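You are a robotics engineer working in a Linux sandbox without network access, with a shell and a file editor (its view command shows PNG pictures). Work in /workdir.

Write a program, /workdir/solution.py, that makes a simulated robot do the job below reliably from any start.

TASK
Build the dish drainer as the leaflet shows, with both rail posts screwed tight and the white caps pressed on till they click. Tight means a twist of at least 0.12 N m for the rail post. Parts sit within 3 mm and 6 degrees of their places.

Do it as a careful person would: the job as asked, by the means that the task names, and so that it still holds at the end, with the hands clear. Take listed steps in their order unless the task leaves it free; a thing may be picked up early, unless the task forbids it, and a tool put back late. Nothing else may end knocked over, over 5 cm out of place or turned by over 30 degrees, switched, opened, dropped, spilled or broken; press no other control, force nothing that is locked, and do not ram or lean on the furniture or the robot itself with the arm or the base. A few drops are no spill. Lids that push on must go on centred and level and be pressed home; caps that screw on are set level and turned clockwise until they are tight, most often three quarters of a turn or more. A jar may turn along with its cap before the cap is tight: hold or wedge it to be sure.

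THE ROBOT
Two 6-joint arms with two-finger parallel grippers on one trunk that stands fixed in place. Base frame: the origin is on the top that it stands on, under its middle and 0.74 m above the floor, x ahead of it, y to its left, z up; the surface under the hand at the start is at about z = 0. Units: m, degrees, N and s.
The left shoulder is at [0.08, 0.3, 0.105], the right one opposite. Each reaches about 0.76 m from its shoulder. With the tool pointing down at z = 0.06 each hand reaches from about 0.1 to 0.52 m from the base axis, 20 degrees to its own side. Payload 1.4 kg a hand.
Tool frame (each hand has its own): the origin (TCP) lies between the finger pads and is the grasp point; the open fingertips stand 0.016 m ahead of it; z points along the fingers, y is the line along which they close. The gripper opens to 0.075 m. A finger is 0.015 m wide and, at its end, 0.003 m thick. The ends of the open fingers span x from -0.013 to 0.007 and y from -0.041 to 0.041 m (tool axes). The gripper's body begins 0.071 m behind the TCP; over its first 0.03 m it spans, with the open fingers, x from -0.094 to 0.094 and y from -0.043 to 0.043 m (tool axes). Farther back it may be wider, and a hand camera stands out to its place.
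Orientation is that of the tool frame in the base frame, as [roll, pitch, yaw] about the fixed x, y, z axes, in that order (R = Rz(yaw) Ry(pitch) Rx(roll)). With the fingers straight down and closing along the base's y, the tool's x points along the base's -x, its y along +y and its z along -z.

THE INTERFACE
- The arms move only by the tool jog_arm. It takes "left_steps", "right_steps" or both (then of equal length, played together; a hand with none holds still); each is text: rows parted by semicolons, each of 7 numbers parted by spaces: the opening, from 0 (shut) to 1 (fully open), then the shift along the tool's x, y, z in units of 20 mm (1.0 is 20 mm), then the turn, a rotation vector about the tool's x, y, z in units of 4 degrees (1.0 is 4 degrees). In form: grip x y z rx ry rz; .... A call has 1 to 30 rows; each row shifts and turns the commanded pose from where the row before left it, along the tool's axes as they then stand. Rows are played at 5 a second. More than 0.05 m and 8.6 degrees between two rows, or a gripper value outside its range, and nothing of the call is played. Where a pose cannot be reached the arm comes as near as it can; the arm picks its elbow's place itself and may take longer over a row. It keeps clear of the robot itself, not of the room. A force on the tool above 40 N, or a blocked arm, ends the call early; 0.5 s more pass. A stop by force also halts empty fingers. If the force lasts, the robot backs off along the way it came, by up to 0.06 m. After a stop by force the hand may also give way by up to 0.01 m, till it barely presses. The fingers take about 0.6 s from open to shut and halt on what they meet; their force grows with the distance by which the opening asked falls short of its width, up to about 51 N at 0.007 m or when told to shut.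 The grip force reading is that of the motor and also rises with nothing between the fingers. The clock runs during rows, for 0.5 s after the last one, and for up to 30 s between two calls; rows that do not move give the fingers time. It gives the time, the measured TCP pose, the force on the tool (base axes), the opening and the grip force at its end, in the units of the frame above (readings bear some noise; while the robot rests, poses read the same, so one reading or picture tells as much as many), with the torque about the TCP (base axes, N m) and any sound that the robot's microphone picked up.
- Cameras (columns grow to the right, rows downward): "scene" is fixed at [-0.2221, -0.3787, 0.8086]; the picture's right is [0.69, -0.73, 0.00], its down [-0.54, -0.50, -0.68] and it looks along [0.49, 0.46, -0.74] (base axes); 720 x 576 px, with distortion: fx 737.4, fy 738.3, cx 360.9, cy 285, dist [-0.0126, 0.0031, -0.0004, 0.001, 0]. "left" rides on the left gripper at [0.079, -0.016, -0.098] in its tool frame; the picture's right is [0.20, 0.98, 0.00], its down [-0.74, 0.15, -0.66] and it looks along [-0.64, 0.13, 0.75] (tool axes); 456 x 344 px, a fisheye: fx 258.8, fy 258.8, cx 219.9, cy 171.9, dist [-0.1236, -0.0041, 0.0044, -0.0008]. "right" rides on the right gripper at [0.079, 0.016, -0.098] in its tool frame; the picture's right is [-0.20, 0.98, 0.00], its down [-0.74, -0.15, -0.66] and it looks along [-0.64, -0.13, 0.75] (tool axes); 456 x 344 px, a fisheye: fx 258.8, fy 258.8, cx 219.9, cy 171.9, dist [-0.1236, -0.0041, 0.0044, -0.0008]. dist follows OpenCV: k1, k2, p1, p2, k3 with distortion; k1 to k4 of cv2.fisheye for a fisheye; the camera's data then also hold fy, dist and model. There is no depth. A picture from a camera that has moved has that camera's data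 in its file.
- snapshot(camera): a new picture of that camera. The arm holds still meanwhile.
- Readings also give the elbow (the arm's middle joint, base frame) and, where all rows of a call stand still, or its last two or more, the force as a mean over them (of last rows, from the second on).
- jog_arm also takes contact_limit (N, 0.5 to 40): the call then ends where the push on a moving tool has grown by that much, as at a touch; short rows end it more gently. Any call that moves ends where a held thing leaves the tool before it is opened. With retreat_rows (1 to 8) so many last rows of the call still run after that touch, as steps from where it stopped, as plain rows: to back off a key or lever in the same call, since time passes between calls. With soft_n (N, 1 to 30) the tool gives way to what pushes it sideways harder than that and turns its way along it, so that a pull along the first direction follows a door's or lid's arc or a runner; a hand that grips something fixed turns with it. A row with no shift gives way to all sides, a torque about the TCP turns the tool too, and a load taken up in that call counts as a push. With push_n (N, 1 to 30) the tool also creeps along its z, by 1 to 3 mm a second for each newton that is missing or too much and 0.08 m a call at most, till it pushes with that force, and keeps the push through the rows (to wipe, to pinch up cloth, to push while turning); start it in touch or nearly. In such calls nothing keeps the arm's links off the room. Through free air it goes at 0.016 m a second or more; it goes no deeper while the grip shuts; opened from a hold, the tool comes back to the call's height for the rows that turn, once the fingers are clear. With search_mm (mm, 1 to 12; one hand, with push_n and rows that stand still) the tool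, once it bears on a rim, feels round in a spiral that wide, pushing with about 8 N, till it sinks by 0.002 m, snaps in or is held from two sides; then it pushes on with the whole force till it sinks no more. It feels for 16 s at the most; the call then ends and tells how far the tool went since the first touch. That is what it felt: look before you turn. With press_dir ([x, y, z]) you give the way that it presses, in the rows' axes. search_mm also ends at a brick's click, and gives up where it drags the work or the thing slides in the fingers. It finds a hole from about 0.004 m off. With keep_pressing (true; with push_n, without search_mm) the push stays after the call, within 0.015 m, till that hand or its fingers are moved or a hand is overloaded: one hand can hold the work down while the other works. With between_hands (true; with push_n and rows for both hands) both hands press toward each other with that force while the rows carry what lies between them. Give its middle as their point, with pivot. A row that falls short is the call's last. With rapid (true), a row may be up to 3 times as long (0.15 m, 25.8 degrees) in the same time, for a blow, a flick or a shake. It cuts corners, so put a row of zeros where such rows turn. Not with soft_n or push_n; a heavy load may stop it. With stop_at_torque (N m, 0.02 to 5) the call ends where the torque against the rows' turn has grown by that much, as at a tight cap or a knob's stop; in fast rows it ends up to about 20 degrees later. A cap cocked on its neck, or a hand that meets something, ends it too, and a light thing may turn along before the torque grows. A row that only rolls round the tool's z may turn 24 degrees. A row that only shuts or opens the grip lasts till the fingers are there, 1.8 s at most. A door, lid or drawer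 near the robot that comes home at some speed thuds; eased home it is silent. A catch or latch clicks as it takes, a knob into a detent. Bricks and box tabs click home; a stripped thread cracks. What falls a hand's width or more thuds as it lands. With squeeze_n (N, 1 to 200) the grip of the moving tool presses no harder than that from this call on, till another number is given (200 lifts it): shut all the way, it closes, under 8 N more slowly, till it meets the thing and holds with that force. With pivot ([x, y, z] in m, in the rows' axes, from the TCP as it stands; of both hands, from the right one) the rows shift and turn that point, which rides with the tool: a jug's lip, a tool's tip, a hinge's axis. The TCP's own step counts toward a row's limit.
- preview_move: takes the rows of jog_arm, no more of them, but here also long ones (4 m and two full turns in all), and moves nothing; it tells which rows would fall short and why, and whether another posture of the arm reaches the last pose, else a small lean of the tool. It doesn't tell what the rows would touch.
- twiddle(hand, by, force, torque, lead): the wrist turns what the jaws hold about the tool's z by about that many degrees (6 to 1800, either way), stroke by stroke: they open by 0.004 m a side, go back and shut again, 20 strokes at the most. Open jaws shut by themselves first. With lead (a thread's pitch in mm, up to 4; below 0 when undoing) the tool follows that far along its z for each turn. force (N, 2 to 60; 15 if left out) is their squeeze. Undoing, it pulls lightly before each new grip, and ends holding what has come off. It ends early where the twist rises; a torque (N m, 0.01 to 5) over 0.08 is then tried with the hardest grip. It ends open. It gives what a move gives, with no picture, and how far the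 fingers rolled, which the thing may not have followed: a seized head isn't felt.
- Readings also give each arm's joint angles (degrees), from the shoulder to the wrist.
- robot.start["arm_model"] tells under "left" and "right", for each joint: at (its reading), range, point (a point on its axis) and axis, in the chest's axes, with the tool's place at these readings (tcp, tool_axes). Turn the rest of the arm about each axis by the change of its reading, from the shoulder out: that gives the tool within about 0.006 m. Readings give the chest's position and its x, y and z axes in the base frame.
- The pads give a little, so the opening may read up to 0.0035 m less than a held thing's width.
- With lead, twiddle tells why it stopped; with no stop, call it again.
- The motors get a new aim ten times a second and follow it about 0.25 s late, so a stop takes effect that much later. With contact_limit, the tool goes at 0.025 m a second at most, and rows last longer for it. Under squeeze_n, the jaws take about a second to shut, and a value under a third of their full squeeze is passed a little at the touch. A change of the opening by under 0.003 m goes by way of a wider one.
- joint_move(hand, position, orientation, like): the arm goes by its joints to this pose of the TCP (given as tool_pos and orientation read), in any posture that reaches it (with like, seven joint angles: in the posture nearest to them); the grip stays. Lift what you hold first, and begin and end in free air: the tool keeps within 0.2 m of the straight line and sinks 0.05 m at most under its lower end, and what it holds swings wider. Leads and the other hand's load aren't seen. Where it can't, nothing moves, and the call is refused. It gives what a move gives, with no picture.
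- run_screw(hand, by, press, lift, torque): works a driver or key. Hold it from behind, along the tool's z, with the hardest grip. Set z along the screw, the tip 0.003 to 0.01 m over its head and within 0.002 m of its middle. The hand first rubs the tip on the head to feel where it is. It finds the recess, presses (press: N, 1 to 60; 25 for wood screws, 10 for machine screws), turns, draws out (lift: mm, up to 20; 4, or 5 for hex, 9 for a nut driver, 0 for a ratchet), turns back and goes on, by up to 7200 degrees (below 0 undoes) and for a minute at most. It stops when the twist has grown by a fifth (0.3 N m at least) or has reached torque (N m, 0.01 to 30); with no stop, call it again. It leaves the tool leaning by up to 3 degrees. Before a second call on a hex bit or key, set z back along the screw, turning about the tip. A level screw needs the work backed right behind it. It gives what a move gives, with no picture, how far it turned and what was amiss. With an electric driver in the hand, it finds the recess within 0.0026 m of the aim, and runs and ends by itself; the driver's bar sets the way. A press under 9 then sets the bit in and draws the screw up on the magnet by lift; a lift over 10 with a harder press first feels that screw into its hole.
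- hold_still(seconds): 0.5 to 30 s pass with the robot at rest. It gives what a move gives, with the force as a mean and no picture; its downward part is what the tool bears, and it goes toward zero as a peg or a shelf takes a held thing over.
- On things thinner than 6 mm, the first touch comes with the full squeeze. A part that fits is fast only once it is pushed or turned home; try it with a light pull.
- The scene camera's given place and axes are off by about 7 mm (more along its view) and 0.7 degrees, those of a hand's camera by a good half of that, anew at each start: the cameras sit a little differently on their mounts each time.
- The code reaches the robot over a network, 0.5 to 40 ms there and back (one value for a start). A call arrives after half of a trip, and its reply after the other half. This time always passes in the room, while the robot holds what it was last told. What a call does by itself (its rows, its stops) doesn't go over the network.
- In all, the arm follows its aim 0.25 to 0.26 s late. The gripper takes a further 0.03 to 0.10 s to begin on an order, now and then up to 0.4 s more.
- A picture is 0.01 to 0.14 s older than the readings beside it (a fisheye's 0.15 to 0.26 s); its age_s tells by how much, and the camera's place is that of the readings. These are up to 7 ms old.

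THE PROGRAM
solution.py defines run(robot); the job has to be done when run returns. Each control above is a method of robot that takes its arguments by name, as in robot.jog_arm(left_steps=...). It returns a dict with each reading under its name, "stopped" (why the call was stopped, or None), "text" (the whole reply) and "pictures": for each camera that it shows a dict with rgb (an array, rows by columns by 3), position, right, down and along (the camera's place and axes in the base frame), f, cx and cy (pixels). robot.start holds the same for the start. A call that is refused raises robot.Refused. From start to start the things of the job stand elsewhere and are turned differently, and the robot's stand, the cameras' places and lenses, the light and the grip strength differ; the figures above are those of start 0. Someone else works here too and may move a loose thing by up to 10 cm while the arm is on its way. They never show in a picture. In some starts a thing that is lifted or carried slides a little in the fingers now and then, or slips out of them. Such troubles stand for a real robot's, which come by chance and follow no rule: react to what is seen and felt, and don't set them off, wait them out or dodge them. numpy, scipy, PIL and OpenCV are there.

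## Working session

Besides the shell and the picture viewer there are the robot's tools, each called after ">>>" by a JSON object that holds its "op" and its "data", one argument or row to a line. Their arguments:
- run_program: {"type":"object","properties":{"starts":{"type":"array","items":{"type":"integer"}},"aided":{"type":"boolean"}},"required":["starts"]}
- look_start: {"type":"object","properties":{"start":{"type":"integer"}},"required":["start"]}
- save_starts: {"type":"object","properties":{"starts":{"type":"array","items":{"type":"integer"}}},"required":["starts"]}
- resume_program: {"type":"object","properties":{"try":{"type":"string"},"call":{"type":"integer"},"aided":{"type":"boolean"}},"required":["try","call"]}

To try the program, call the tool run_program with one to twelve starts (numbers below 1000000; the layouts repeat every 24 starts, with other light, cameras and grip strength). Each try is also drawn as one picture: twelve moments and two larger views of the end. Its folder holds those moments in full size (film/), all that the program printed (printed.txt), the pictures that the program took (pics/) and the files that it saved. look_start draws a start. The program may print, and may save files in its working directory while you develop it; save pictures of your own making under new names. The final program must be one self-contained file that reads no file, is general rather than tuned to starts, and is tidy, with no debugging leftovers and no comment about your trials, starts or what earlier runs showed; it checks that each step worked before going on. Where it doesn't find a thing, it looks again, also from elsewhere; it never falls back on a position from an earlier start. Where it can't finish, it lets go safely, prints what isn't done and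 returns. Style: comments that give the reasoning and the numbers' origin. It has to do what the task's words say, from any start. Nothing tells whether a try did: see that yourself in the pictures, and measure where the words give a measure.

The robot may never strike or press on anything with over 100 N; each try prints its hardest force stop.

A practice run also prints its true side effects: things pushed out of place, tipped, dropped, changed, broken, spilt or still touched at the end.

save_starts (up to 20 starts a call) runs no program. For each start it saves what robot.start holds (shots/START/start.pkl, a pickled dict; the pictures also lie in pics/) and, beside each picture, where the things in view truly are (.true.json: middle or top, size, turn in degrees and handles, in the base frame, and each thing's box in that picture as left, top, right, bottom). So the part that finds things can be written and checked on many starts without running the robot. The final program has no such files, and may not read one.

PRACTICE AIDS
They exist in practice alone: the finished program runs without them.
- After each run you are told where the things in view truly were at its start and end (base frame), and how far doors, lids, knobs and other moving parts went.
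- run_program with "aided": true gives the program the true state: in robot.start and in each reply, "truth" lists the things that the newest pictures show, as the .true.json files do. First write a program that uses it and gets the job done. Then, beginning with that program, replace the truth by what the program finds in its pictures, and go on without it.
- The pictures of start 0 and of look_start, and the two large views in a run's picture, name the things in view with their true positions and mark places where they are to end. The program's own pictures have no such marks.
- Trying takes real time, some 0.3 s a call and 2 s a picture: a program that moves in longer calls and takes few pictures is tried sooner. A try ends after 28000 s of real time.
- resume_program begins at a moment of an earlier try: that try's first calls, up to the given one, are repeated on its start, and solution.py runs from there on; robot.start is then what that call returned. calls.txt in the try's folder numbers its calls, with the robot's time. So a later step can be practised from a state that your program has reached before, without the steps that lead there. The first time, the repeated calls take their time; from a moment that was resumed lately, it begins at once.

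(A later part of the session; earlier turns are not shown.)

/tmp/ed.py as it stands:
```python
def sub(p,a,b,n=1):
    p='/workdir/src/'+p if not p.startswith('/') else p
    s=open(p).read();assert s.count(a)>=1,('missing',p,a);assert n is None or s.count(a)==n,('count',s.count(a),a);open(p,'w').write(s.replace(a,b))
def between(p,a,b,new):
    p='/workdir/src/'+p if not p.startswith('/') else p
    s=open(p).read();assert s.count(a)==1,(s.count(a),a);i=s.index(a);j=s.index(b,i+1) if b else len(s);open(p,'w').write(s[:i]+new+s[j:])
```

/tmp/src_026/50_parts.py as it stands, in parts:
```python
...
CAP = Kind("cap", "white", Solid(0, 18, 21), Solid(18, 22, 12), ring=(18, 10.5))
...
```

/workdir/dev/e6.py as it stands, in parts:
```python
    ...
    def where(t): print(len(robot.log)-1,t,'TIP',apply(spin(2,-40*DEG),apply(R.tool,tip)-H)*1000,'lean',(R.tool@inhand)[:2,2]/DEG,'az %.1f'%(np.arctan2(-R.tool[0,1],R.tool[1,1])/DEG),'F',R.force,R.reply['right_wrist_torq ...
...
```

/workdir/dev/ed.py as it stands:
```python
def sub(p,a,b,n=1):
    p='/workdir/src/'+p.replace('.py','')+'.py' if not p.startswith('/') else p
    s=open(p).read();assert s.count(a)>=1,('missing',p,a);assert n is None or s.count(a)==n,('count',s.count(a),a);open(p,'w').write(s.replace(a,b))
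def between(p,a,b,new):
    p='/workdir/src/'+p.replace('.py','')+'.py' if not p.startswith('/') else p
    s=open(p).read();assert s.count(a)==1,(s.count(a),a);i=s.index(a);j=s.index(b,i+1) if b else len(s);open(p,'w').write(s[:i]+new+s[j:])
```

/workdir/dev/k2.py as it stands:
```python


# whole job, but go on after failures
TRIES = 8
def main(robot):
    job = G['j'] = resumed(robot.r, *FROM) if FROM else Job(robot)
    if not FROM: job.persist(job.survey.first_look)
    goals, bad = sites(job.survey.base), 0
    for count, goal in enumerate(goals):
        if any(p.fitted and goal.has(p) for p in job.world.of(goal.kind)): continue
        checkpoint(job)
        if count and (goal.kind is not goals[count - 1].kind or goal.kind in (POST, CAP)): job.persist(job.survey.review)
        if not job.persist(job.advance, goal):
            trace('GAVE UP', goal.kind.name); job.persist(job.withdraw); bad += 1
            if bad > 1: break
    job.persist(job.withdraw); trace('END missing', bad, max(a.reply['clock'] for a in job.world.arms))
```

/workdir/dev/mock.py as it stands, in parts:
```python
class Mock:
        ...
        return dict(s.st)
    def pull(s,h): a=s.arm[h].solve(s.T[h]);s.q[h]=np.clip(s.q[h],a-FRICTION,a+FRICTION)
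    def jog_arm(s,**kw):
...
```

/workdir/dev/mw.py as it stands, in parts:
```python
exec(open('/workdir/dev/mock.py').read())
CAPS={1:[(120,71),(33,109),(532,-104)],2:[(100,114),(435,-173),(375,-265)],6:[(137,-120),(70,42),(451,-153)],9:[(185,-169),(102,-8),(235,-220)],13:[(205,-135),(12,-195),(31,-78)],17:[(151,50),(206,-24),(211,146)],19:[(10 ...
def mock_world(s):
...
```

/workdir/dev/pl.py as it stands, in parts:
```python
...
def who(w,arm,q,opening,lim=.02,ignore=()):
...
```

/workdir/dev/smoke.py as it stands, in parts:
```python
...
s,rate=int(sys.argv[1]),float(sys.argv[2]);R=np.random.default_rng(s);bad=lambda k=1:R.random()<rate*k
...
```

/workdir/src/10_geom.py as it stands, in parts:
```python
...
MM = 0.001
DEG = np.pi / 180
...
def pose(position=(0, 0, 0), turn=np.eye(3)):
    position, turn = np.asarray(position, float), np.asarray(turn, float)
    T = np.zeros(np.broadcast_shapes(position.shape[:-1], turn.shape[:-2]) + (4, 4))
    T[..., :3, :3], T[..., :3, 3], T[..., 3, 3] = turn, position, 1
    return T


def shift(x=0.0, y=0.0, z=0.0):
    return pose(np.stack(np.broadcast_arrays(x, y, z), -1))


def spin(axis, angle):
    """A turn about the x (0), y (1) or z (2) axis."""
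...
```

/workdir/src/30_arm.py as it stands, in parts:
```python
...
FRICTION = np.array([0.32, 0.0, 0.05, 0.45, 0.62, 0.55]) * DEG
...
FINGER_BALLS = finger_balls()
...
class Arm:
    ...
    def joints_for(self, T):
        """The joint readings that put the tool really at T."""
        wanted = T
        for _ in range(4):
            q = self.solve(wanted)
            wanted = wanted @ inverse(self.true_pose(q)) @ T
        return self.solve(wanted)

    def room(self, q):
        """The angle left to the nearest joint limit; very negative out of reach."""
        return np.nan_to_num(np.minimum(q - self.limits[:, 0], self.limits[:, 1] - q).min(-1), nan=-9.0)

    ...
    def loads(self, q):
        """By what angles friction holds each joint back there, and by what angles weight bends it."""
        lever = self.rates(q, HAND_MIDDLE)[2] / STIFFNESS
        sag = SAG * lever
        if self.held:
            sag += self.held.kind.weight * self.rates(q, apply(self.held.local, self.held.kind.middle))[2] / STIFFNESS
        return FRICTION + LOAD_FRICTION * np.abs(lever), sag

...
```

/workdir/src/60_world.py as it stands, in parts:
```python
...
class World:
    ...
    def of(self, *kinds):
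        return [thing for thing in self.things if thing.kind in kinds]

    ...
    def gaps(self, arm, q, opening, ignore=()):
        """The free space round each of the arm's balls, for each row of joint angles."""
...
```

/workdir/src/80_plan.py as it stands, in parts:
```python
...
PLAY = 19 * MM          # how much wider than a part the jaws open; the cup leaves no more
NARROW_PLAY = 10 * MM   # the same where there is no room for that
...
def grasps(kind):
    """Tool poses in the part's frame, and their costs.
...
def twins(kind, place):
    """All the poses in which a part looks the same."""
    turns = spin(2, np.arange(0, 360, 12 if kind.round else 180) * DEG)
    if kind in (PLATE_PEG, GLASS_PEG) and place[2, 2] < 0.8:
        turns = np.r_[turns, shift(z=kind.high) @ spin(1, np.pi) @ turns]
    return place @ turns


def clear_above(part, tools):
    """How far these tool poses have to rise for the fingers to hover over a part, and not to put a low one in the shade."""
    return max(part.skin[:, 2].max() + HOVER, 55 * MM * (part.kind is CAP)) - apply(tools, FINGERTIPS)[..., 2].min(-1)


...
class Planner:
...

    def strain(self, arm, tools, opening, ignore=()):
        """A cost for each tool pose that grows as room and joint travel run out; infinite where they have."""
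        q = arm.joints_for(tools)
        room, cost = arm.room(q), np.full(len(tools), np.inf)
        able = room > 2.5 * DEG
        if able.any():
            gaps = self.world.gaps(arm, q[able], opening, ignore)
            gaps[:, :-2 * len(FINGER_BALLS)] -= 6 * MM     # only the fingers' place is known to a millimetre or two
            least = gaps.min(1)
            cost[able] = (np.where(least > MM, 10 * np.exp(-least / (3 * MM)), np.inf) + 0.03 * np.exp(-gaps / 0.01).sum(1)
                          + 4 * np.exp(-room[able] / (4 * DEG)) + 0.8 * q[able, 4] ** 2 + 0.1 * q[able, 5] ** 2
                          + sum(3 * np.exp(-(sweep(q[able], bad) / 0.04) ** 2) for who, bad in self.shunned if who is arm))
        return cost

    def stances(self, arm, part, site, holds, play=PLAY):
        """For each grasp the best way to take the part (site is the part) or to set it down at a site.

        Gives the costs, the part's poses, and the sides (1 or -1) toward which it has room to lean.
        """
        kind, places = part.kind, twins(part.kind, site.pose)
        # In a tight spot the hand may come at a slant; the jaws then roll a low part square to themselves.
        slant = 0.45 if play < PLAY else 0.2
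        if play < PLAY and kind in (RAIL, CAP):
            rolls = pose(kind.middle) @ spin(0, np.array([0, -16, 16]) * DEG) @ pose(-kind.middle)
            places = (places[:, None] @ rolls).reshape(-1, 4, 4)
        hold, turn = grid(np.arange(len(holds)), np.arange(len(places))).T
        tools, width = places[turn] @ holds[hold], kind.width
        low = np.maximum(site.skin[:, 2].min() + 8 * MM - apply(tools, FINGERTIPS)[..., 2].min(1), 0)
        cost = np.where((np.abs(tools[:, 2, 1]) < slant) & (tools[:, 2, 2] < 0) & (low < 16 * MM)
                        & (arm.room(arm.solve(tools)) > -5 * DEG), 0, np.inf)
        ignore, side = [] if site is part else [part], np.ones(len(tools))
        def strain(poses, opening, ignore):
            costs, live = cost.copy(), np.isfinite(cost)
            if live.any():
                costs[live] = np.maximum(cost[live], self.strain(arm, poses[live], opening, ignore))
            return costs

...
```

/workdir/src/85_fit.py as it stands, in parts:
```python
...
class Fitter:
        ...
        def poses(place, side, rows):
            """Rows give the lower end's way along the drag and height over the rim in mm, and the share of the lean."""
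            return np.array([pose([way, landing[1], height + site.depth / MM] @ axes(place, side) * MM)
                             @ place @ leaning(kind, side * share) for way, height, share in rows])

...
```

```bash
cd /workdir && python3 - <<'E'
exec(open('dev/ed.py').read())
sub('80_plan','''    def strain(self, arm, tools, opening, ignore=()):''','''    def strain(self, arm, tools, opening, ignore=(), margin=MM):''')
sub('80_plan','np.where(least > MM,','np.where(least > margin,')
sub('80_plan','''        # In a tight spot the hand may come at a slant; the jaws then roll a low part square to themselves.
        slant = 0.45 if play < PLAY else 0.2
''','''        # In a tight spot a finger may brush a neighbour aside, and the hand may come at a slant;
        # the jaws then roll a low part square to themselves.
        margin, slant = (-3 * MM, 0.45) if play < PLAY else (MM, 0.2)
''')
sub('80_plan','self.strain(arm, poses[live], opening, ignore))','self.strain(arm, poses[live], opening, ignore, margin))')
E
./build.sh dev/k2.py; python3 /tmp/a.py 2>&1 | head -3; python3 /tmp/b.py 0 13 20; cat > /tmp/c.py <<'E'
exec(open('/workdir/dev/pl.py').read());exec(open('/workdir/dev/mw.py').read())
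w,base=mock_world(13);r=w.of(CAP)[1];print(r.middle)
holds=grasps(CAP)[0]
for arm in w.arms:
 res=[]
 for P in twins(CAP,r.pose):
  for roll in (0,-16,16,-30,30):
    T=P@pose(CAP.middle)@spin(0,roll*DEG)@pose(-CAP.middle)@holds;q=arm.joints_for(T);ok=arm.room(q)>0
    for k in np.flatnonzero(ok):
        top=clear_above(r,T[k]);qq=arm.joints_for(shift(z=np.array([.006,top]))@T[k])
        if arm.room(qq).min()<0: continue
        g=w.gaps(arm,qq,CAP.width+NARROW_PLAY);g[:,:-2*len(FINGER_BALLS)]-=.006
        res.append((g.min(),roll,np.arctan2(holds[k][0,2],-holds[k][2,2])/DEG,qq[g.min(1).argmin()],g.argmin()%g.shape[1]))
 res.sort(key=lambda x:-x[0])
 for x in res[:4]: print(arm.side,round(x[0]*1000,1),x[1],round(x[2]),x[3]/DEG,x[4],who(w,arm,x[3],CAP.width+NARROW_PLAY,.012))
E
python3 /tmp/c.py
```

```text
left pitch -29.999999999999996 [-75.   0.  10.] cost 21.138976389323233 slant 5.8950978927856274e-05 False [134.42 116.76   8.  ] 1.9317200183868408
left pitch -29.999999999999996 [50.  0. 10.] cost 9.303600665368862 slant -2.38374641892539e-05 True [422.35 118.15 151.  ] 0.9817361831665039
left pitch 42.0 [ 0.  0. 10.] cost 4.24660618151316 slant -0.00012258833944927462 True [302.42  27.75 142.  ] 0.25693321228027344
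13 po:R26@82/2 po:R18@97/2 ra:R34@-25/3 cu:L2@74/1 p:L-14@52/3 p:L-14@52/3 p:L-6@80/3 p:L-14@52/3 p:L-6@66/2 p:L26@52/1 p:L26@52/1 p:L26@52/2 p:L18@66/2 p:L26@52/2 g:L34@85/3 g:L42@68/3 g:R34@102/5 ca:L26@10/3 ca:L-14@10/6 can:R-14@10/14:L26@10/3 10s
20 po:R50@67/5 po:R26@82/2 ra:R34@0/2 cu:R26@74/1 p:L42@52/2 p:L50@52/2 p:L50@52/2 p:L50@52/2 p:L42@66/2 p:L34@52/2 p:L34@52/1 p:L34@52/2 p:L26@52/2 p:L10@52/2 g:R26@85/3 g:R18@85/2 g:R18@85/2 ca ca ca 7s
[ 0.01 -0.2   0.01]
left -1.2 -16 26 [-94.86  32.12  89.95  28.85   8.66  48.33] 79 [('obstacle', 0, 0, -50, 'ball', 31, 1.9), ('obstacle', 59, -300, 3, 'ball', 30, 8.6), ('cap', 12, -195, 9, 'ball', 31, 2.9), ('least', 79, -1.2)]
left -1.9 16 2 [ -98.09   36.24   81.65   47.23   -6.26 -105.38] 4 [('obstacle', 0, 0, -50, 'ball', 62, 3.5), ('obstacle', -158, 0, 411, 'ball', 4, 4.1), ('cap', 12, -195, 9, 'ball', 61, 3.4), ('least', 61, 3.4)]
left -2.2 -16 34 [-95.23  24.67  92.31  26.57   7.81  37.58] 30 [('least', 30, -2.2)]
left -2.8 -16 26 [-96.55  32.71  88.65  32.12  15.07  60.7 ] 79 [('obstacle', 0, 0, -50, 'ball', 31, 1.9), ('obstacle', -158, 0, 411, 'ball', 4, 11.6), ('obstacle', 59, -300, 3, 'ball', 30, 11.6), ('cap', 12, -195, 9, 'ball', 31, 2.9), ('least', 79, -2.8)]
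right 3.0 16 -22 [130.54   5.78 133.29  67.86  -1.43  40.25] 61 [('obstacle', 0, 0, -50, 'ball', 61, 3.1), ('cap', 12, -195, 9, 'ball', 61, 3.0), ('least', 61, 3.0)]
right 2.9 16 -30 [134.29  12.68 130.54  70.15  -4.52  36.66] 31 [('obstacle', 0, 0, -50, 'ball', 61, 3.1), ('cap', 12, -195, 9, 'ball', 61, 3.0), ('least', 31, 2.9)]
right 2.9 16 -14 [126.11  -5.86 128.73  78.17   2.15  44.27] 8 [('obstacle', -158, 0, 411, 'ball', 8, 8.9), ('least', 31, 3.7)]
right 0.4 16 -6 [125.62  -7.72 139.21  65.04   4.28  55.84] 31 [('obstacle', 0, 0, -50, 'ball', 61, 3.5), ('obstacle', 59, -300, 3, 'ball', 31, 9.3), ('cap', 12, -195, 9, 'ball', 61, 3.3), ('least', 31, 0.4)]
```

```bash
cd /workdir; (OMP_NUM_THREADS=1 python3 dev/smoke.py 0 0 2>&1 | tail -8 | cut -c1-600 &  OMP_NUM_THREADS=1 python3 dev/smoke.py 9 0.1 2>&1 | tail -8 | cut -c1-900; wait)
```

```text
['cloth rail', 'cutlery cup', 'plate peg', 'plate peg', 'plate peg', 'plate peg', 'plate peg', 'plate peg', 'plate peg', 'plate peg', 'plate peg', 'plate peg', 'glass peg', 'glass peg', 'glass peg', 'cap', 'cap', 'cap'] 665.200000000001 340 56.13126873970032 Counter({'Setback: the cloth rail cannot be placed as it is held.': 13, 'Setback: no grasp brings the cloth rail to its place.': 11, 'Setback: the rail post is not between the fingers.': 1, 'Setback: the post is not between the fingers.': 1})
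['cap', 'cap', 'cap'] 942.2999999999979 587 99.94846510887146 Counter({'Setback: the cap cannot be placed as it is held.': 13, 'Setback: no grasp brings the cap to its place.': 11})
```

```bash
cd /workdir && grep -n -B12 -m1 "cannot be placed" /tmp/smoke9.txt | cut -c1-200; grep -n -B12 -m1 "no grasp" /tmp/smoke0.txt | cut -c1-200
```

```text
152-   sight cap 0.90 [102.  -8.   9.] [0. 0.] [0. 0.]
153-   sight cap 0.90 [ 235. -220.    9.] [0. 0.] [0. 0.]
154- locate holder of the plate pegs [319.12 372.59  11.  ]
155-   sight holder of the plate pegs 0.90 [319.12 372.59  11.  ] [0. 0.] [0. 0.]
156- cloth rail right pitch 42.00 cost 4.84 [164.  99.   8.] to [438.74 145.34 151.  ] t 623.70
157-   sight cloth rail 0.90 [164.  99.   8.] [0. 0.] [0. 0.]
158-       settle 0 [1.34 3.08 7.1 ] [-0.   -0.72 -0.75  0.63  0.04  0.  ]
159-       settle 1 [-2.83 -5.61 -9.33] [-0.    0.82  0.85 -0.06  0.04  0.  ]
160-       settle 2 [2.18 4.82 7.57] [-0.   -0.64 -0.66 -0.06  0.04  0.  ]
161-   at [-7.29 -1.56 -3.65] tips -8.91 [ 0.5 -0.3 -0.2]
162-   gripped 0.00 0.10
163- SETBACK
164:Setback: the cloth rail cannot be placed as it is held.
365-   sight cap 0.90 [ 210. -130.    9.] [0. 0.] [0. 0.]
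366- cap right pitch 34.00 cost 3.32 [175.  50.   9.] to [398.86  10.75 142.  ] t 917.80
367-   sight cap 0.90 [175.  50.   9.] [0. 0.] [0. 0.]
368-       settle 0 [1.13 3.43 8.26] [ 0.   -0.82 -0.76  0.58 -0.   -0.  ]
369-       settle 1 [ -2.03  -6.18 -10.43] [ 0.    0.93  0.86 -0.05 -0.   -0.  ]
370-       settle 2 [1.7  5.16 8.32] [ 0.   -0.73 -0.67 -0.05 -0.   -0.  ]
371-   at [-7.98 -0.02 -5.43] tips -10.06 [-0.7 -0.1 -0.1]
372-   gripped 0.00 0.10
373- SETBACK
374-Setback: the cap cannot be placed as it is held.
375- no plan [inf, 0.0, inf, 1.5] [2.6, 2.6]
376- SETBACK
377:Setback: no grasp brings the cap to its place.
```

```bash
cd /workdir && python3 - <<'E'
exec(open('dev/ed.py').read())
sub('/workdir/dev/mock.py',"s.q[h]=np.clip(s.q[h],a-FRICTION,a+FRICTION)","f,g=s.arm[h].loads(a);s.q[h]=np.clip(s.q[h],a-g-f,a-g+f)")
E
(OMP_NUM_THREADS=1 python3 dev/smoke.py 0 0 2>&1 | tail -8 | cut -c1-600 &  OMP_NUM_THREADS=1 python3 dev/smoke.py 9 0.1 2>&1 | tail -8 | cut -c1-900; wait)
```

```text
[] 936.3999999999997 535 21.102465629577637 Counter()
[] 1298.499999999998 712 27.165979623794556 Counter({'Setback: the cloth rail is not between the fingers.': 1, 'Setback: the cutlery cup is not between the fingers.': 1})
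```

>>> {"op": "run_program", "data": {
  "starts": [3,8,9,11,12,13,14,15,16,19,20,23],
  "aided": true
}}

```text
start 3: the program ran to its end; ended at 1460 s after 813 calls; force stops 0; side effects: none; picture: runs/027_start3/film.png
truly, at the start (base frame, m): drainer base middle [0.392, 0.104, 0.014], turned -90.0 degrees; plate peg middle [0.192, 0.424, 0.054], turned -101.0 degrees; plate peg middle [0.236, 0.415, 0.054], turned -101.0 degrees; plate peg middle [0.28, 0.406, 0.054], turned -101.0 degrees; plate peg middle [0.325, 0.397, 0.054], turned -101.0 degrees; plate peg middle [0.369, 0.388, 0.054], turned -101.0 degrees; plate peg middle [0.182, 0.371, 0.054], turned -101.0 degrees; plate peg middle [0.226, 0.362, 0.054], turned -101.0 degrees; plate peg middle [0.27, 0.353, 0.054], turned -101.0 degrees; plate peg middle [0.314, 0.344, 0.054], turned -101.0 degrees; plate peg middle [0.358, 0.335, 0.054], turned -101.0 degrees; glass peg middle [0.301, -0.109, 0.074], turned -105.0 degrees; glass peg middle [0.349, -0.122, 0.074], turned -105.0 degrees; glass peg middle [0.397, -0.135, 0.074], turned -105.0 degrees; cloth rail middle [0.236, 0.156, 0.008], turned -93.0 degrees; cutlery cup middle [0.14, -0.028, 0.05], turned 151.0 degrees
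truly, at the end (base frame, m): drainer base middle [0.384, 0.105, 0.014], turned -90.0 degrees; plate peg middle [0.329, 0.16, 0.058], turned 132.0 degrees; plate peg middle [0.329, 0.08, 0.058], turned 144.0 degrees; plate peg middle [0.329, 0.12, 0.058], turned 166.0 degrees; plate peg middle [0.329, 0.2, 0.058], turned -180.0 degrees; plate peg middle [0.329, 0.24, 0.058], turned -37.0 degrees; plate peg middle [0.399, 0.16, 0.058], turned 168.0 degrees; plate peg middle [0.4, 0.08, 0.058], turned -169.0 degrees; plate peg middle [0.399, 0.12, 0.058], turned -156.0 degrees; plate peg middle [0.399, 0.2, 0.058], turned -156.0 degrees; plate peg middle [0.399, 0.24, 0.058], turned -132.0 degrees; glass peg middle [0.399, 0.04, 0.078], turned -57.0 degrees; glass peg middle [0.325, -0.025, 0.078], turned -80.0 degrees; glass peg middle [0.324, 0.04, 0.078], turned -77.0 degrees; cloth rail middle [0.452, 0.14, 0.151], turned -90.0 degrees; cutlery cup middle [0.414, -0.018, 0.06], turned 121.0 degrees

start 8: the program ran to its end; ended at 1448 s after 767 calls; force stops 0; side effects: none; picture: runs/027_start8/film.png
truly, at the start (base frame, m): drainer base middle [0.346, 0.171, 0.014], turned -91.0 degrees; plate peg middle [0.259, 0.492, 0.054], turned -70.0 degrees; plate peg middle [0.301, 0.507, 0.054], turned -70.0 degrees; plate peg middle [0.344, 0.522, 0.054], turned -70.0 degrees; plate peg middle [0.386, 0.537, 0.054], turned -70.0 degrees; plate peg middle [0.428, 0.552, 0.054], turned -70.0 degrees; plate peg middle [0.277, 0.441, 0.054], turned -70.0 degrees; plate peg middle [0.319, 0.456, 0.054], turned -70.0 degrees; plate peg middle [0.362, 0.471, 0.054], turned -70.0 degrees; plate peg middle [0.404, 0.486, 0.054], turned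 -70.0 degrees; plate peg middle [0.446, 0.502, 0.054], turned -70.0 degrees; glass peg middle [0.355, -0.071, 0.074], turned -96.0 degrees; glass peg middle [0.405, -0.076, 0.074], turned -96.0 degrees; glass peg middle [0.455, -0.081, 0.074], turned -96.0 degrees; cloth rail middle [0.173, 0.373, 0.008], turned -92.0 degrees; cutlery cup middle [0.107, -0.076, 0.05], turned 165.0 degrees
truly, at the end (base frame, m): drainer base middle [0.337, 0.172, 0.014], turned -90.0 degrees; plate peg middle [0.352, 0.227, 0.058], turned -133.0 degrees; plate peg middle [0.351, 0.307, 0.058], turned -133.0 degrees; plate peg middle [0.282, 0.186, 0.058], turned 180.0 degrees; plate peg middle [0.281, 0.266, 0.058], turned 156.0 degrees; plate peg middle [0.281, 0.306, 0.058], turned 156.0 degrees; plate peg middle [0.352, 0.147, 0.058], turned -107.0 degrees; plate peg middle [0.352, 0.187, 0.058], turned -131.0 degrees; plate peg middle [0.351, 0.267, 0.058], turned -121.0 degrees; plate peg middle [0.282, 0.146, 0.058], turned -120.0 degrees; plate peg middle [0.281, 0.226, 0.058], turned -179.0 degrees; glass peg middle [0.353, 0.106, 0.078], turned -56.0 degrees; glass peg middle [0.278, 0.041, 0.078], turned -76.0 degrees; cloth rail middle [0.405, 0.207, 0.151], turned 90.0 degrees; cutlery cup middle [0.234, -0.061, 0.028], turned -132.0 degrees; peg cap middle [0.353, 0.106, 0.144], turned -61.0 degrees

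start 9: the program ran to its end; ended at 1376 s after 753 calls; force stops 0; side effects: none; picture: runs/027_start9/film.png
truly, at the start (base frame, m): drainer base middle [0.368, 0.114, 0.014], turned -93.0 degrees; plate peg middle [0.235, 0.414, 0.054], turned -99.0 degrees; plate peg middle [0.279, 0.407, 0.054], turned -99.0 degrees; plate peg middle [0.324, 0.4, 0.054], turned -99.0 degrees; plate peg middle [0.368, 0.394, 0.054], turned -99.0 degrees; plate peg middle [0.413, 0.387, 0.054], turned -99.0 degrees; plate peg middle [0.226, 0.36, 0.054], turned -99.0 degrees; plate peg middle [0.271, 0.354, 0.054], turned -99.0 degrees; plate peg middle [0.315, 0.347, 0.054], turned -99.0 degrees; plate peg middle [0.36, 0.34, 0.054], turned -99.0 degrees; plate peg middle [0.4, 0.338, 0.054], turned -99.0 degrees; glass peg middle [0.336, -0.109, 0.074], turned -92.0 degrees; glass peg middle [0.386, -0.111, 0.074], turned -92.0 degrees; glass peg middle [0.436, -0.113, 0.074], turned -92.0 degrees; cloth rail middle [0.164, 0.099, 0.008], turned -86.0 degrees; cutlery cup middle [0.54, -0.183, 0.05], turned 109.0 degrees
truly, at the end (base frame, m): drainer base middle [0.361, 0.118, 0.014], turned -91.0 degrees; plate peg middle [0.38, 0.252, 0.058], turned 178.0 degrees; plate peg middle [0.306, 0.134, 0.058], turned 173.0 degrees; plate peg middle [0.307, 0.174, 0.058], turned 167.0 degrees; plate peg middle [0.309, 0.214, 0.058], turned -169.0 degrees; plate peg middle [0.309, 0.254, 0.058], turned -26.0 degrees; plate peg middle [0.375, 0.093, 0.058], turned -170.0 degrees; plate peg middle [0.376, 0.133, 0.058], turned -146.0 degrees; plate peg middle [0.377, 0.173, 0.058], turned -146.0 degrees; plate peg middle [0.379, 0.213, 0.058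], turned -133.0 degrees; plate peg middle [0.305, 0.094, 0.058], turned -135.0 degrees; glass peg middle [0.375, 0.053, 0.078], turned -37.0 degrees; glass peg middle [0.3, 0.054, 0.078], turned -54.0 degrees; glass peg middle [0.298, -0.011, 0.078], turned -54.0 degrees; cloth rail middle [0.43, 0.15, 0.151], turned -92.0 degrees; cutlery cup middle [0.388, -0.005, 0.06], turned 137.0 degrees

start 11: the program ran to its end; ended at 1472 s after 798 calls; force stops 0; side effects: none; picture: runs/027_start11/film.png
truly, at the start (base frame, m): drainer base middle [0.363, 0.072, 0.014], turned -85.0 degrees; plate peg middle [0.227, 0.35, 0.054], turned -70.0 degrees; plate peg middle [0.269, 0.366, 0.054], turned -70.0 degrees; plate peg middle [0.312, 0.381, 0.054], turned -70.0 degrees; plate peg middle [0.354, 0.397, 0.054], turned -70.0 degrees; plate peg middle [0.396, 0.412, 0.054], turned -70.0 degrees; plate peg middle [0.246, 0.3, 0.054], turned -70.0 degrees; plate peg middle [0.288, 0.315, 0.054], turned -70.0 degrees; plate peg middle [0.33, 0.33, 0.054], turned -70.0 degrees; plate peg middle [0.373, 0.346, 0.054], turned -70.0 degrees; plate peg middle [0.415, 0.361, 0.054], turned -70.0 degrees; glass peg middle [0.322, -0.181, 0.074], turned -71.0 degrees; glass peg middle [0.37, -0.164, 0.074], turned -71.0 degrees; glass peg middle [0.417, -0.148, 0.074], turned -71.0 degrees; cloth rail middle [0.133, 0.294, 0.008], turned 90.0 degrees; cutlery cup middle [0.185, -0.098, 0.05], turned 131.0 degrees
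truly, at the end (base frame, m): drainer base middle [0.363, 0.07, 0.014], turned -85.0 degrees; plate peg middle [0.373, 0.126, 0.058], turned -140.0 degrees; plate peg middle [0.366, 0.206, 0.058], turned -116.0 degrees; plate peg middle [0.31, 0.041, 0.058], turned -127.0 degrees; plate peg middle [0.303, 0.121, 0.058], turned -152.0 degrees; plate peg middle [0.297, 0.2, 0.058], turned 161.0 degrees; plate peg middle [0.38, 0.047, 0.058], turned -103.0 degrees; plate peg middle [0.376, 0.087, 0.058], turned -115.0 degrees; plate peg middle [0.369, 0.166, 0.058], turned -103.0 degrees; plate peg middle [0.306, 0.081, 0.058], turned -140.0 degrees; plate peg middle [0.3, 0.16, 0.058], turned -151.0 degrees; glass peg middle [0.383, 0.007, 0.078], turned -74.0 degrees; glass peg middle [0.313, -0.064, 0.078], turned -54.0 degrees; glass peg middle [0.308, 0.0, 0.078], turned -45.0 degrees; cloth rail middle [0.428, 0.11, 0.151], turned 95.0 degrees; cutlery cup middle [0.402, -0.05, 0.06], turned 128.0 degrees

start 12: the program ran to its end; ended at 1097 s after 583 calls; force stops 0; side effects: dd peg3 is still touched; picture: runs/027_start12/film.png
truly, at the start (base frame, m): drainer base middle [0.358, 0.082, 0.014], turned -91.0 degrees; plate peg middle [0.335, 0.427, 0.054], turned -98.0 degrees; plate peg middle [0.379, 0.421, 0.054], turned -98.0 degrees; plate peg middle [0.424, 0.415, 0.054], turned -98.0 degrees; plate peg middle [0.468, 0.409, 0.054], turned -98.0 degrees; plate peg middle [0.513, 0.403, 0.054], turned -98.0 degrees; plate peg middle [0.327, 0.374, 0.054], turned -98.0 degrees; plate peg middle [0.372, 0.368, 0.054], turned -98.0 degrees; plate peg middle [0.416, 0.362, 0.054], turned -98.0 degrees; plate peg middle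 [0.461, 0.355, 0.054], turned -98.0 degrees; plate peg middle [0.506, 0.349, 0.054], turned -98.0 degrees; glass peg middle [0.326, -0.157, 0.074], turned -89.0 degrees; glass peg middle [0.376, -0.157, 0.074], turned -89.0 degrees; glass peg middle [0.426, -0.156, 0.074], turned -89.0 degrees; cloth rail middle [0.202, 0.177, 0.008], turned 103.0 degrees; cutlery cup middle [0.115, -0.108, 0.05], turned -171.0 degrees
truly, at the end (base frame, m): drainer base middle [0.343, 0.087, 0.014], turned -91.0 degrees; plate peg middle [0.36, 0.182, 0.058], turned 165.0 degrees; plate peg middle [0.288, 0.064, 0.058], turned 168.0 degrees; plate peg middle [0.289, 0.104, 0.058], turned -169.0 degrees; plate peg middle [0.282, 0.19, 0.071], turned 179.0 degrees; plate peg middle [0.512, 0.404, 0.054], turned -98.0 degrees; plate peg middle [0.358, 0.062, 0.058], turned -145.0 degrees; plate peg middle [0.359, 0.103, 0.058], turned -146.0 degrees; plate peg middle [0.359, 0.143, 0.058], turned -146.0 degrees; plate peg middle [0.361, 0.222, 0.058], turned -133.0 degrees; plate peg middle [0.289, 0.144, 0.058], turned -157.0 degrees; glass peg middle [0.326, -0.157, 0.074], turned -89.0 degrees; glass peg middle [0.376, -0.157, 0.074], turned -89.0 degrees; glass peg middle [0.426, -0.156, 0.074], turned -89.0 degrees; cloth rail middle [0.412, 0.121, 0.151], turned 89.0 degrees; cutlery cup middle [0.372, -0.035, 0.06], turned 178.0 degrees

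start 13: the program ran to its end; ended at 1485 s after 760 calls; force stops 0; side effects: dd cup is still touched; picture: runs/027_start13/film.png
truly, at the start (base frame, m): drainer base middle [0.317, 0.069, 0.014], turned 90.0 degrees; plate peg middle [0.208, 0.341, 0.054], turned -90.0 degrees; plate peg middle [0.253, 0.341, 0.054], turned -90.0 degrees; plate peg middle [0.298, 0.341, 0.054], turned -90.0 degrees; plate peg middle [0.343, 0.342, 0.054], turned -90.0 degrees; plate peg middle [0.388, 0.342, 0.054], turned -90.0 degrees; plate peg middle [0.208, 0.287, 0.054], turned -90.0 degrees; plate peg middle [0.253, 0.287, 0.054], turned -90.0 degrees; plate peg middle [0.298, 0.287, 0.054], turned -90.0 degrees; plate peg middle [0.343, 0.288, 0.054], turned -90.0 degrees; plate peg middle [0.388, 0.288, 0.054], turned -90.0 degrees; glass peg middle [0.278, -0.169, 0.074], turned -96.0 degrees; glass peg middle [0.327, -0.174, 0.074], turned -96.0 degrees; glass peg middle [0.377, -0.179, 0.074], turned -96.0 degrees; cloth rail middle [0.076, 0.153, 0.008], turned 159.0 degrees; cutlery cup middle [0.146, -0.014, 0.05], turned 62.0 degrees
truly, at the end (base frame, m): drainer base middle [0.314, 0.063, 0.014], turned 90.0 degrees; plate peg middle [0.299, 0.008, 0.058], turned 48.0 degrees; plate peg middle [0.369, -0.032, 0.058], turned 168.0 degrees; plate peg middle [0.299, 0.088, 0.058], turned -59.0 degrees; plate peg middle [0.37, -0.072, 0.058], turned -179.0 degrees; plate peg middle [0.3, -0.072, 0.058], turned 86.0 degrees; plate peg middle [0.3, -0.032, 0.058], turned 96.0 degrees; plate peg middle [0.338, 0.063, 0.034], turned -36.0 degrees; plate peg middle [0.299, 0.048, 0.058], turned 49.0 degrees; plate peg middle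 [0.369, 0.008, 0.058], turned -83.0 degrees; glass peg middle [0.277, -0.169, 0.074], turned -96.0 degrees; glass peg middle [0.327, -0.174, 0.074], turned -96.0 degrees; glass peg middle [0.377, -0.179, 0.074], turned -96.0 degrees; cloth rail middle [0.247, 0.027, 0.151], turned 90.0 degrees; cutlery cup middle [0.286, 0.182, 0.062], turned 169.0 degrees; peg cap middle [0.032, -0.076, 0.011], turned 165.0 degrees

start 14: the program ran to its end; ended at 1541 s after 832 calls; force stops 0; side effects: none; picture: runs/027_start14/film.png
truly, at the start (base frame, m): drainer base middle [0.36, 0.042, 0.014], turned -99.0 degrees; plate peg middle [0.182, 0.348, 0.054], turned -98.0 degrees; plate peg middle [0.227, 0.342, 0.054], turned -98.0 degrees; plate peg middle [0.271, 0.336, 0.054], turned -98.0 degrees; plate peg middle [0.316, 0.33, 0.054], turned -98.0 degrees; plate peg middle [0.361, 0.323, 0.054], turned -98.0 degrees; plate peg middle [0.175, 0.294, 0.054], turned -98.0 degrees; plate peg middle [0.219, 0.288, 0.054], turned -98.0 degrees; plate peg middle [0.264, 0.282, 0.054], turned -98.0 degrees; plate peg middle [0.309, 0.276, 0.054], turned -98.0 degrees; plate peg middle [0.353, 0.27, 0.054], turned -98.0 degrees; glass peg middle [0.349, -0.185, 0.074], turned -89.0 degrees; glass peg middle [0.399, -0.184, 0.074], turned -89.0 degrees; glass peg middle [0.449, -0.183, 0.074], turned -89.0 degrees; cloth rail middle [0.217, 0.073, 0.008], turned -87.0 degrees; cutlery cup middle [0.18, -0.125, 0.05], turned 139.0 degrees
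truly, at the end (base frame, m): drainer base middle [0.357, 0.039, 0.014], turned -99.0 degrees; plate peg middle [0.305, 0.062, 0.058], turned -8.0 degrees; plate peg middle [0.299, 0.023, 0.058], turned -130.0 degrees; plate peg middle [0.311, 0.102, 0.058], turned 148.0 degrees; plate peg middle [0.317, 0.141, 0.058], turned -32.0 degrees; plate peg middle [0.323, 0.181, 0.058], turned -57.0 degrees; plate peg middle [0.375, 0.052, 0.058], turned 75.0 degrees; plate peg middle [0.368, 0.012, 0.058], turned -153.0 degrees; plate peg middle [0.38, 0.092, 0.058], turned -129.0 degrees; plate peg middle [0.386, 0.131, 0.058], turned -140.0 degrees; plate peg middle [0.393, 0.171, 0.058], turned -129.0 degrees; glass peg middle [0.363, -0.027, 0.078], turned -110.0 degrees; glass peg middle [0.289, -0.016, 0.078], turned -43.0 degrees; glass peg middle [0.278, -0.08, 0.078], turned -43.0 degrees; cloth rail middle [0.43, 0.063, 0.151], turned -99.0 degrees; cutlery cup middle [0.368, -0.087, 0.06], turned 134.0 degrees

start 15: the program ran to its end; ended at 1073 s after 588 calls; force stops 0; side effects: dd peg3 is still touched; picture: runs/027_start15/film.png
truly, at the start (base frame, m): drainer base middle [0.371, 0.094, 0.014], turned -85.0 degrees; plate peg middle [0.209, 0.398, 0.054], turned -87.0 degrees; plate peg middle [0.254, 0.4, 0.054], turned -87.0 degrees; plate peg middle [0.299, 0.403, 0.054], turned -87.0 degrees; plate peg middle [0.344, 0.405, 0.054], turned -87.0 degrees; plate peg middle [0.167, 0.342, 0.054], turned -87.0 degrees; plate peg middle [0.212, 0.344, 0.054], turned -87.0 degrees; plate peg middle [0.257, 0.347, 0.054], turned -87.0 degrees; plate peg middle [0.302, 0.349, 0.054], turned -87.0 degrees; plate peg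 middle [0.347, 0.351, 0.054], turned -87.0 degrees; glass peg middle [0.323, -0.16, 0.074], turned -87.0 degrees; glass peg middle [0.373, -0.158, 0.074], turned -87.0 degrees; glass peg middle [0.423, -0.155, 0.074], turned -87.0 degrees; cloth rail middle [0.236, 0.093, 0.008], turned 89.0 degrees; cutlery cup middle [0.142, -0.089, 0.05], turned -112.0 degrees; peg cap middle [0.138, 0.174, 0.011], turned -86.0 degrees
truly, at the end (base frame, m): drainer base middle [0.363, 0.097, 0.014], turned -84.0 degrees; plate peg middle [0.31, 0.066, 0.058], turned 139.0 degrees; plate peg middle [0.362, 0.233, 0.058], turned 162.0 degrees; plate peg middle [0.302, 0.145, 0.058], turned 139.0 degrees; plate peg middle [0.289, 0.191, 0.07], turned 151.0 degrees; plate peg middle [0.38, 0.074, 0.058], turned 161.0 degrees; plate peg middle [0.375, 0.114, 0.058], turned -138.0 degrees; plate peg middle [0.371, 0.153, 0.058], turned -166.0 degrees; plate peg middle [0.367, 0.193, 0.058], turned -138.0 degrees; plate peg middle [0.306, 0.106, 0.058], turned -162.0 degrees; glass peg middle [0.323, -0.16, 0.074], turned -87.0 degrees; glass peg middle [0.373, -0.158, 0.074], turned -87.0 degrees; glass peg middle [0.423, -0.155, 0.074], turned -87.0 degrees; cloth rail middle [0.426, 0.139, 0.151], turned 96.0 degrees; cutlery cup middle [0.406, -0.022, 0.06], turned -122.0 degrees; peg cap middle [0.138, 0.174, 0.011], turned -86.0 degrees

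start 16: the program ran to its end; ended at 1469 s after 803 calls; force stops 0; side effects: none; picture: runs/027_start16/film.png
truly, at the start (base frame, m): drainer base middle [0.36, 0.192, 0.014], turned -92.0 degrees; plate peg middle [0.16, 0.522, 0.054], turned -108.0 degrees; plate peg middle [0.202, 0.508, 0.054], turned -108.0 degrees; plate peg middle [0.288, 0.48, 0.054], turned -108.0 degrees; plate peg middle [0.33, 0.465, 0.054], turned -108.0 degrees; plate peg middle [0.143, 0.471, 0.054], turned -108.0 degrees; plate peg middle [0.228, 0.443, 0.054], turned -108.0 degrees; plate peg middle [0.271, 0.428, 0.054], turned -108.0 degrees; plate peg middle [0.313, 0.414, 0.054], turned -108.0 degrees; glass peg middle [0.308, -0.051, 0.074], turned -83.0 degrees; glass peg middle [0.358, -0.045, 0.074], turned -83.0 degrees; glass peg middle [0.407, -0.038, 0.074], turned -83.0 degrees; cloth rail middle [0.216, 0.193, 0.008], turned -99.0 degrees; cutlery cup middle [0.101, 0.044, 0.05], turned 80.0 degrees; peg cap middle [0.134, 0.211, 0.011], turned 177.0 degrees; peg cap middle [0.22, -0.119, 0.011], turned -113.0 degrees
truly, at the end (base frame, m): drainer base middle [0.355, 0.19, 0.014], turned -92.0 degrees; plate peg middle [0.305, 0.327, 0.058], turned 130.0 degrees; plate peg middle [0.303, 0.287, 0.058], turned 153.0 degrees; plate peg middle [0.302, 0.247, 0.058], turned 93.0 degrees; plate peg middle [0.299, 0.167, 0.058], turned 155.0 degrees; plate peg middle [0.3, 0.207, 0.058], turned -86.0 degrees; plate peg middle [0.375, 0.324, 0.058], turned 154.0 degrees; plate peg middle [0.373, 0.285, 0.058], turned 165.0 degrees; plate peg middle [0.37, 0.205, 0.058], turned 167.0 degrees; plate peg middle [0.369, 0.165, 0.058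], turned 178.0 degrees; plate peg middle [0.372, 0.245, 0.058], turned -159.0 degrees; glass peg middle [0.367, 0.125, 0.078], turned -37.0 degrees; glass peg middle [0.293, 0.127, 0.078], turned -59.0 degrees; glass peg middle [0.29, 0.062, 0.078], turned -58.0 degrees; cloth rail middle [0.424, 0.222, 0.151], turned 88.0 degrees; cutlery cup middle [0.38, 0.066, 0.06], turned -25.0 degrees

start 19: the program ran to its end; ended at 1097 s after 592 calls; force stops 0; side effects: dd peg3 is still touched; picture: runs/027_start19/film.png
truly, at the start (base frame, m): drainer base middle [0.344, 0.115, 0.014], turned -85.0 degrees; plate peg middle [0.241, 0.374, 0.054], turned -81.0 degrees; plate peg middle [0.286, 0.381, 0.054], turned -81.0 degrees; plate peg middle [0.33, 0.388, 0.054], turned -81.0 degrees; plate peg middle [0.375, 0.395, 0.054], turned -81.0 degrees; plate peg middle [0.419, 0.401, 0.054], turned -81.0 degrees; plate peg middle [0.25, 0.321, 0.054], turned -81.0 degrees; plate peg middle [0.294, 0.327, 0.054], turned -81.0 degrees; plate peg middle [0.339, 0.334, 0.054], turned -81.0 degrees; plate peg middle [0.383, 0.341, 0.054], turned -81.0 degrees; plate peg middle [0.427, 0.348, 0.054], turned -81.0 degrees; glass peg middle [0.428, -0.133, 0.074], turned -127.0 degrees; glass peg middle [0.468, -0.162, 0.074], turned -127.0 degrees; cloth rail middle [0.207, 0.085, 0.008], turned -88.0 degrees; cutlery cup middle [0.193, -0.142, 0.05], turned -136.0 degrees; peg cap middle [0.242, -0.226, 0.011], turned 32.0 degrees
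truly, at the end (base frame, m): drainer base middle [0.339, 0.117, 0.014], turned -84.0 degrees; plate peg middle [0.348, 0.173, 0.058], turned -150.0 degrees; plate peg middle [0.34, 0.253, 0.058], turned -138.0 degrees; plate peg middle [0.283, 0.126, 0.058], turned 174.0 degrees; plate peg middle [0.27, 0.209, 0.067], turned -163.0 degrees; plate peg middle [0.418, 0.401, 0.054], turned -81.0 degrees; plate peg middle [0.357, 0.093, 0.058], turned -113.0 degrees; plate peg middle [0.352, 0.134, 0.058], turned -126.0 degrees; plate peg middle [0.344, 0.213, 0.058], turned -126.0 degrees; plate peg middle [0.287, 0.086, 0.058], turned -138.0 degrees; plate peg middle [0.278, 0.166, 0.058], turned -163.0 degrees; glass peg middle [0.428, -0.133, 0.074], turned -127.0 degrees; glass peg middle [0.468, -0.163, 0.074], turned -127.0 degrees; glass peg middle [0.508, -0.192, 0.074], turned -127.0 degrees; cloth rail middle [0.403, 0.16, 0.151], turned -84.0 degrees; cutlery cup middle [0.382, -0.002, 0.06], turned -112.0 degrees

start 20: the program ran to its end; ended at 1696 s after 1010 calls; force stops 0; side effects: none; picture: runs/027_start20/film.png
truly, at the start (base frame, m): drainer base middle [0.302, 0.064, 0.014], turned -97.0 degrees; plate peg middle [0.267, 0.387, 0.054], turned -100.0 degrees; plate peg middle [0.311, 0.379, 0.054], turned -100.0 degrees; plate peg middle [0.355, 0.371, 0.054], turned -100.0 degrees; plate peg middle [0.4, 0.362, 0.054], turned -100.0 degrees; plate peg middle [0.444, 0.354, 0.054], turned -100.0 degrees; plate peg middle [0.257, 0.334, 0.054], turned -100.0 degrees; plate peg middle [0.301, 0.326, 0.054], turned -100.0 degrees; plate peg middle [0.346, 0.317, 0.054], turned -100.0 degrees; plate peg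 middle [0.39, 0.309, 0.054], turned -100.0 degrees; plate peg middle [0.434, 0.301, 0.054], turned -100.0 degrees; glass peg middle [-0.13, -0.231, 0.006], turned 104.0 degrees; glass peg middle [0.13, -0.148, 0.006], turned -87.0 degrees; glass peg middle [0.236, -0.127, 0.006], turned 60.0 degrees; cloth rail middle [0.158, 0.083, 0.008], turned -88.0 degrees; cutlery cup middle [0.049, -0.112, 0.05], turned -7.0 degrees
truly, at the end (base frame, m): drainer base middle [0.302, 0.064, 0.014], turned -97.0 degrees; plate peg middle [0.267, 0.387, 0.054], turned -100.0 degrees; plate peg middle [0.311, 0.379, 0.054], turned -100.0 degrees; plate peg middle [0.355, 0.371, 0.054], turned -100.0 degrees; plate peg middle [0.4, 0.362, 0.054], turned -100.0 degrees; plate peg middle [0.444, 0.354, 0.054], turned -100.0 degrees; plate peg middle [0.257, 0.334, 0.054], turned -100.0 degrees; plate peg middle [0.301, 0.326, 0.054], turned -100.0 degrees; plate peg middle [0.346, 0.317, 0.054], turned -100.0 degrees; plate peg middle [0.39, 0.309, 0.054], turned -100.0 degrees; plate peg middle [0.434, 0.301, 0.054], turned -100.0 degrees; glass peg middle [-0.13, -0.231, 0.006], turned 104.0 degrees; glass peg middle [0.13, -0.148, 0.006], turned -87.0 degrees; glass peg middle [0.236, -0.127, 0.006], turned 60.0 degrees; cloth rail middle [0.193, 0.247, 0.008], turned -83.0 degrees; cutlery cup middle [0.049, -0.112, 0.05], turned -7.0 degrees

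start 23: the program ran to its end; ended at 1541 s after 817 calls; force stops 0; side effects: none; picture: runs/027_start23/film.png
truly, at the start (base frame, m): drainer base middle [0.364, 0.119, 0.014], turned 91.0 degrees; plate peg middle [0.326, 0.41, 0.054], turned -92.0 degrees; plate peg middle [0.371, 0.408, 0.054], turned -92.0 degrees; plate peg middle [0.415, 0.406, 0.054], turned -92.0 degrees; plate peg middle [0.46, 0.404, 0.054], turned -92.0 degrees; plate peg middle [0.505, 0.403, 0.054], turned -92.0 degrees; plate peg middle [0.323, 0.356, 0.054], turned -92.0 degrees; plate peg middle [0.368, 0.354, 0.054], turned -92.0 degrees; plate peg middle [0.413, 0.352, 0.054], turned -92.0 degrees; plate peg middle [0.458, 0.35, 0.054], turned -92.0 degrees; plate peg middle [0.503, 0.349, 0.054], turned -92.0 degrees; glass peg middle [0.279, -0.135, 0.074], turned -105.0 degrees; glass peg middle [0.327, -0.148, 0.074], turned -105.0 degrees; glass peg middle [0.375, -0.16, 0.074], turned -105.0 degrees; cloth rail middle [0.136, 0.113, 0.008], turned -74.0 degrees; cutlery cup middle [0.165, -0.196, 0.05], turned -66.0 degrees
truly, at the end (base frame, m): drainer base middle [0.36, 0.12, 0.014], turned 91.0 degrees; plate peg middle [0.417, -0.014, 0.058], turned 122.0 degrees; plate peg middle [0.417, 0.026, 0.058], turned 84.0 degrees; plate peg middle [0.416, 0.066, 0.058], turned 85.0 degrees; plate peg middle [0.415, 0.106, 0.058], turned 96.0 degrees; plate peg middle [0.415, 0.146, 0.058], turned 107.0 degrees; plate peg middle [0.348, -0.016, 0.058], turned 133.0 degrees; plate peg middle [0.347, 0.024, 0.058], turned 145.0 degrees; plate peg middle [0.346, 0.064, 0.058], turned 60.0 degrees; plate peg middle [0.345, 0.105, 0.058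], turned -107.0 degrees; plate peg middle [0.345, 0.145, 0.058], turned 144.0 degrees; glass peg middle [0.419, 0.186, 0.078], turned -100.0 degrees; glass peg middle [0.418, 0.251, 0.078], turned -76.0 degrees; glass peg middle [0.344, 0.184, 0.078], turned -61.0 degrees; cloth rail middle [0.293, 0.083, 0.151], turned -89.0 degrees; cutlery cup middle [0.328, 0.241, 0.06], turned 30.0 degrees
```

```bash
cd /workdir; rm -rf /tmp/src_027; cp -r src /tmp/src_027; cat dev/sb.sh; dev/sb.sh '027_*' 2>&1 | cut -c1-200 | head -120
```

```text
#!/bin/sh
# setbacks per run
for d in /workdir/runs/$1; do echo "== $(basename $d)"; awk '{ if (match($0,/^\[[0-9]+\]/)) n=substr($0,2,RLENGTH-2)+0; if ($0 ~ /^Setback|slipped|GAVE UP|No .* is to be|Error|END miss/) { sub(/^\[[0-9]+\] /,""); sub(/^Setback: (the )?/,""); $0=substr($0,1,70); if ($0==p) printf ",%d", n; else printf "\n %s %d", $0, n; p=$0 } } END {print ""}' $d/out.txt | grep -v '^$' | head -${2:-14}; done
== 027_start11
 cap does not show where it was. 759
 END missing 0 1472.30 798
== 027_start12
 left arm was held up (out of reach). 544,545,546,547,548,549,550,551
 GAVE UP plate peg 551
 left arm was held up (out of reach). 552,553,554,555,556,557,558,559,560,561,562,563,564,565,566,567
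 GAVE UP plate peg 567
 left arm was held up (out of reach). 568,569,570,571,572,573,574,575,576,577,578,579,580,581,582,583
 END missing 2 1096.50 583
== 027_start13
 plate peg is not seen to sit in its place. 445,552
 plate peg does not show where it was. 626,647,736
 left arm was held up (stopped in row 3 (left hand): the arm was blocke 760
 no grasp brings the plate peg to its place. 760,760,760,760,760,760
 GAVE UP plate peg 760
 there is no free way for the left hand. 760,760,760,760,760,760,760,760
 no grasp brings the plate peg to its place. 760,760,760,760,760,760,760,760
 GAVE UP plate peg 760
 there is no free way for the left hand. 760,760,760,760,760,760,760,760,760,760,760,760,760,760,760,760
 END missing 2 1485.30 760
== 027_start14
 cap does not go into its place. 748
 END missing 0 1540.60 832
== 027_start15
 left arm was held up (out of reach). 549,550,551,552,553,554,555,556
 GAVE UP plate peg 556
 left arm was held up (out of reach). 557,558,559,560,561,562,563,564,565,566,567,568,569,570,571,572
 GAVE UP plate peg 572
 left arm was held up (out of reach). 573,574,575,576,577,578,579,580,581,582,583,584,585,586,587,588
 END missing 2 1073.00 588
== 027_start16
 there is no free way for the right hand. 694,695,696,697,698,728,729,730
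 GAVE UP cap 730
 END missing 1 1468.80 803
== 027_start19
 left arm was held up (out of reach). 553,554,555,556,557,558,559,560
 GAVE UP plate peg 560
 left arm was held up (out of reach). 561,562,563,564,565,566,567,568,569,570,571,572,573,574,575,576
 GAVE UP plate peg 576
 left arm was held up (out of reach). 577,578,579,580,581,582,583,584,585,586,587,588,589,590,591,592
 END missing 2 1096.90 592
== 027_start20
 rail post does not show where it was. 119
 rail post does not go into its place. 202,263
 right arm was held up (stopped in row 3 (right hand): the arm was bloc 310,318
 right arm was held up (out of reach). 324
 GAVE UP rail post 324
 rail post does not go into its place. 385
 right arm was held up (out of reach). 391
 rail post does not go into its place. 566,654,729
 rail post cannot be placed as it is held. 780
 GAVE UP rail post 780
 rail post does not go into its place. 831,890,950
 END missing 2 1695.50 1010
== 027_start23
 cutlery cup does not show where it was. 315
 END missing 0 1541.40 817
== 027_start3
 cap is not between the fingers. 745
 END missing 0 1460.30 813
== 027_start8
 right arm was held up (stopped in row 9 (right hand): the held thing l 312
 The cutlery cup has slipped out of the right hand. 312
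 no grasp brings the cutlery cup to its place. 327,327,327,327,327,327,327
 GAVE UP cutlery cup 327
 left arm was held up (out of reach). 482,483,484
 END missing 1 1448.00 767
== 027_start9
 END missing 0 1376.20 753
```

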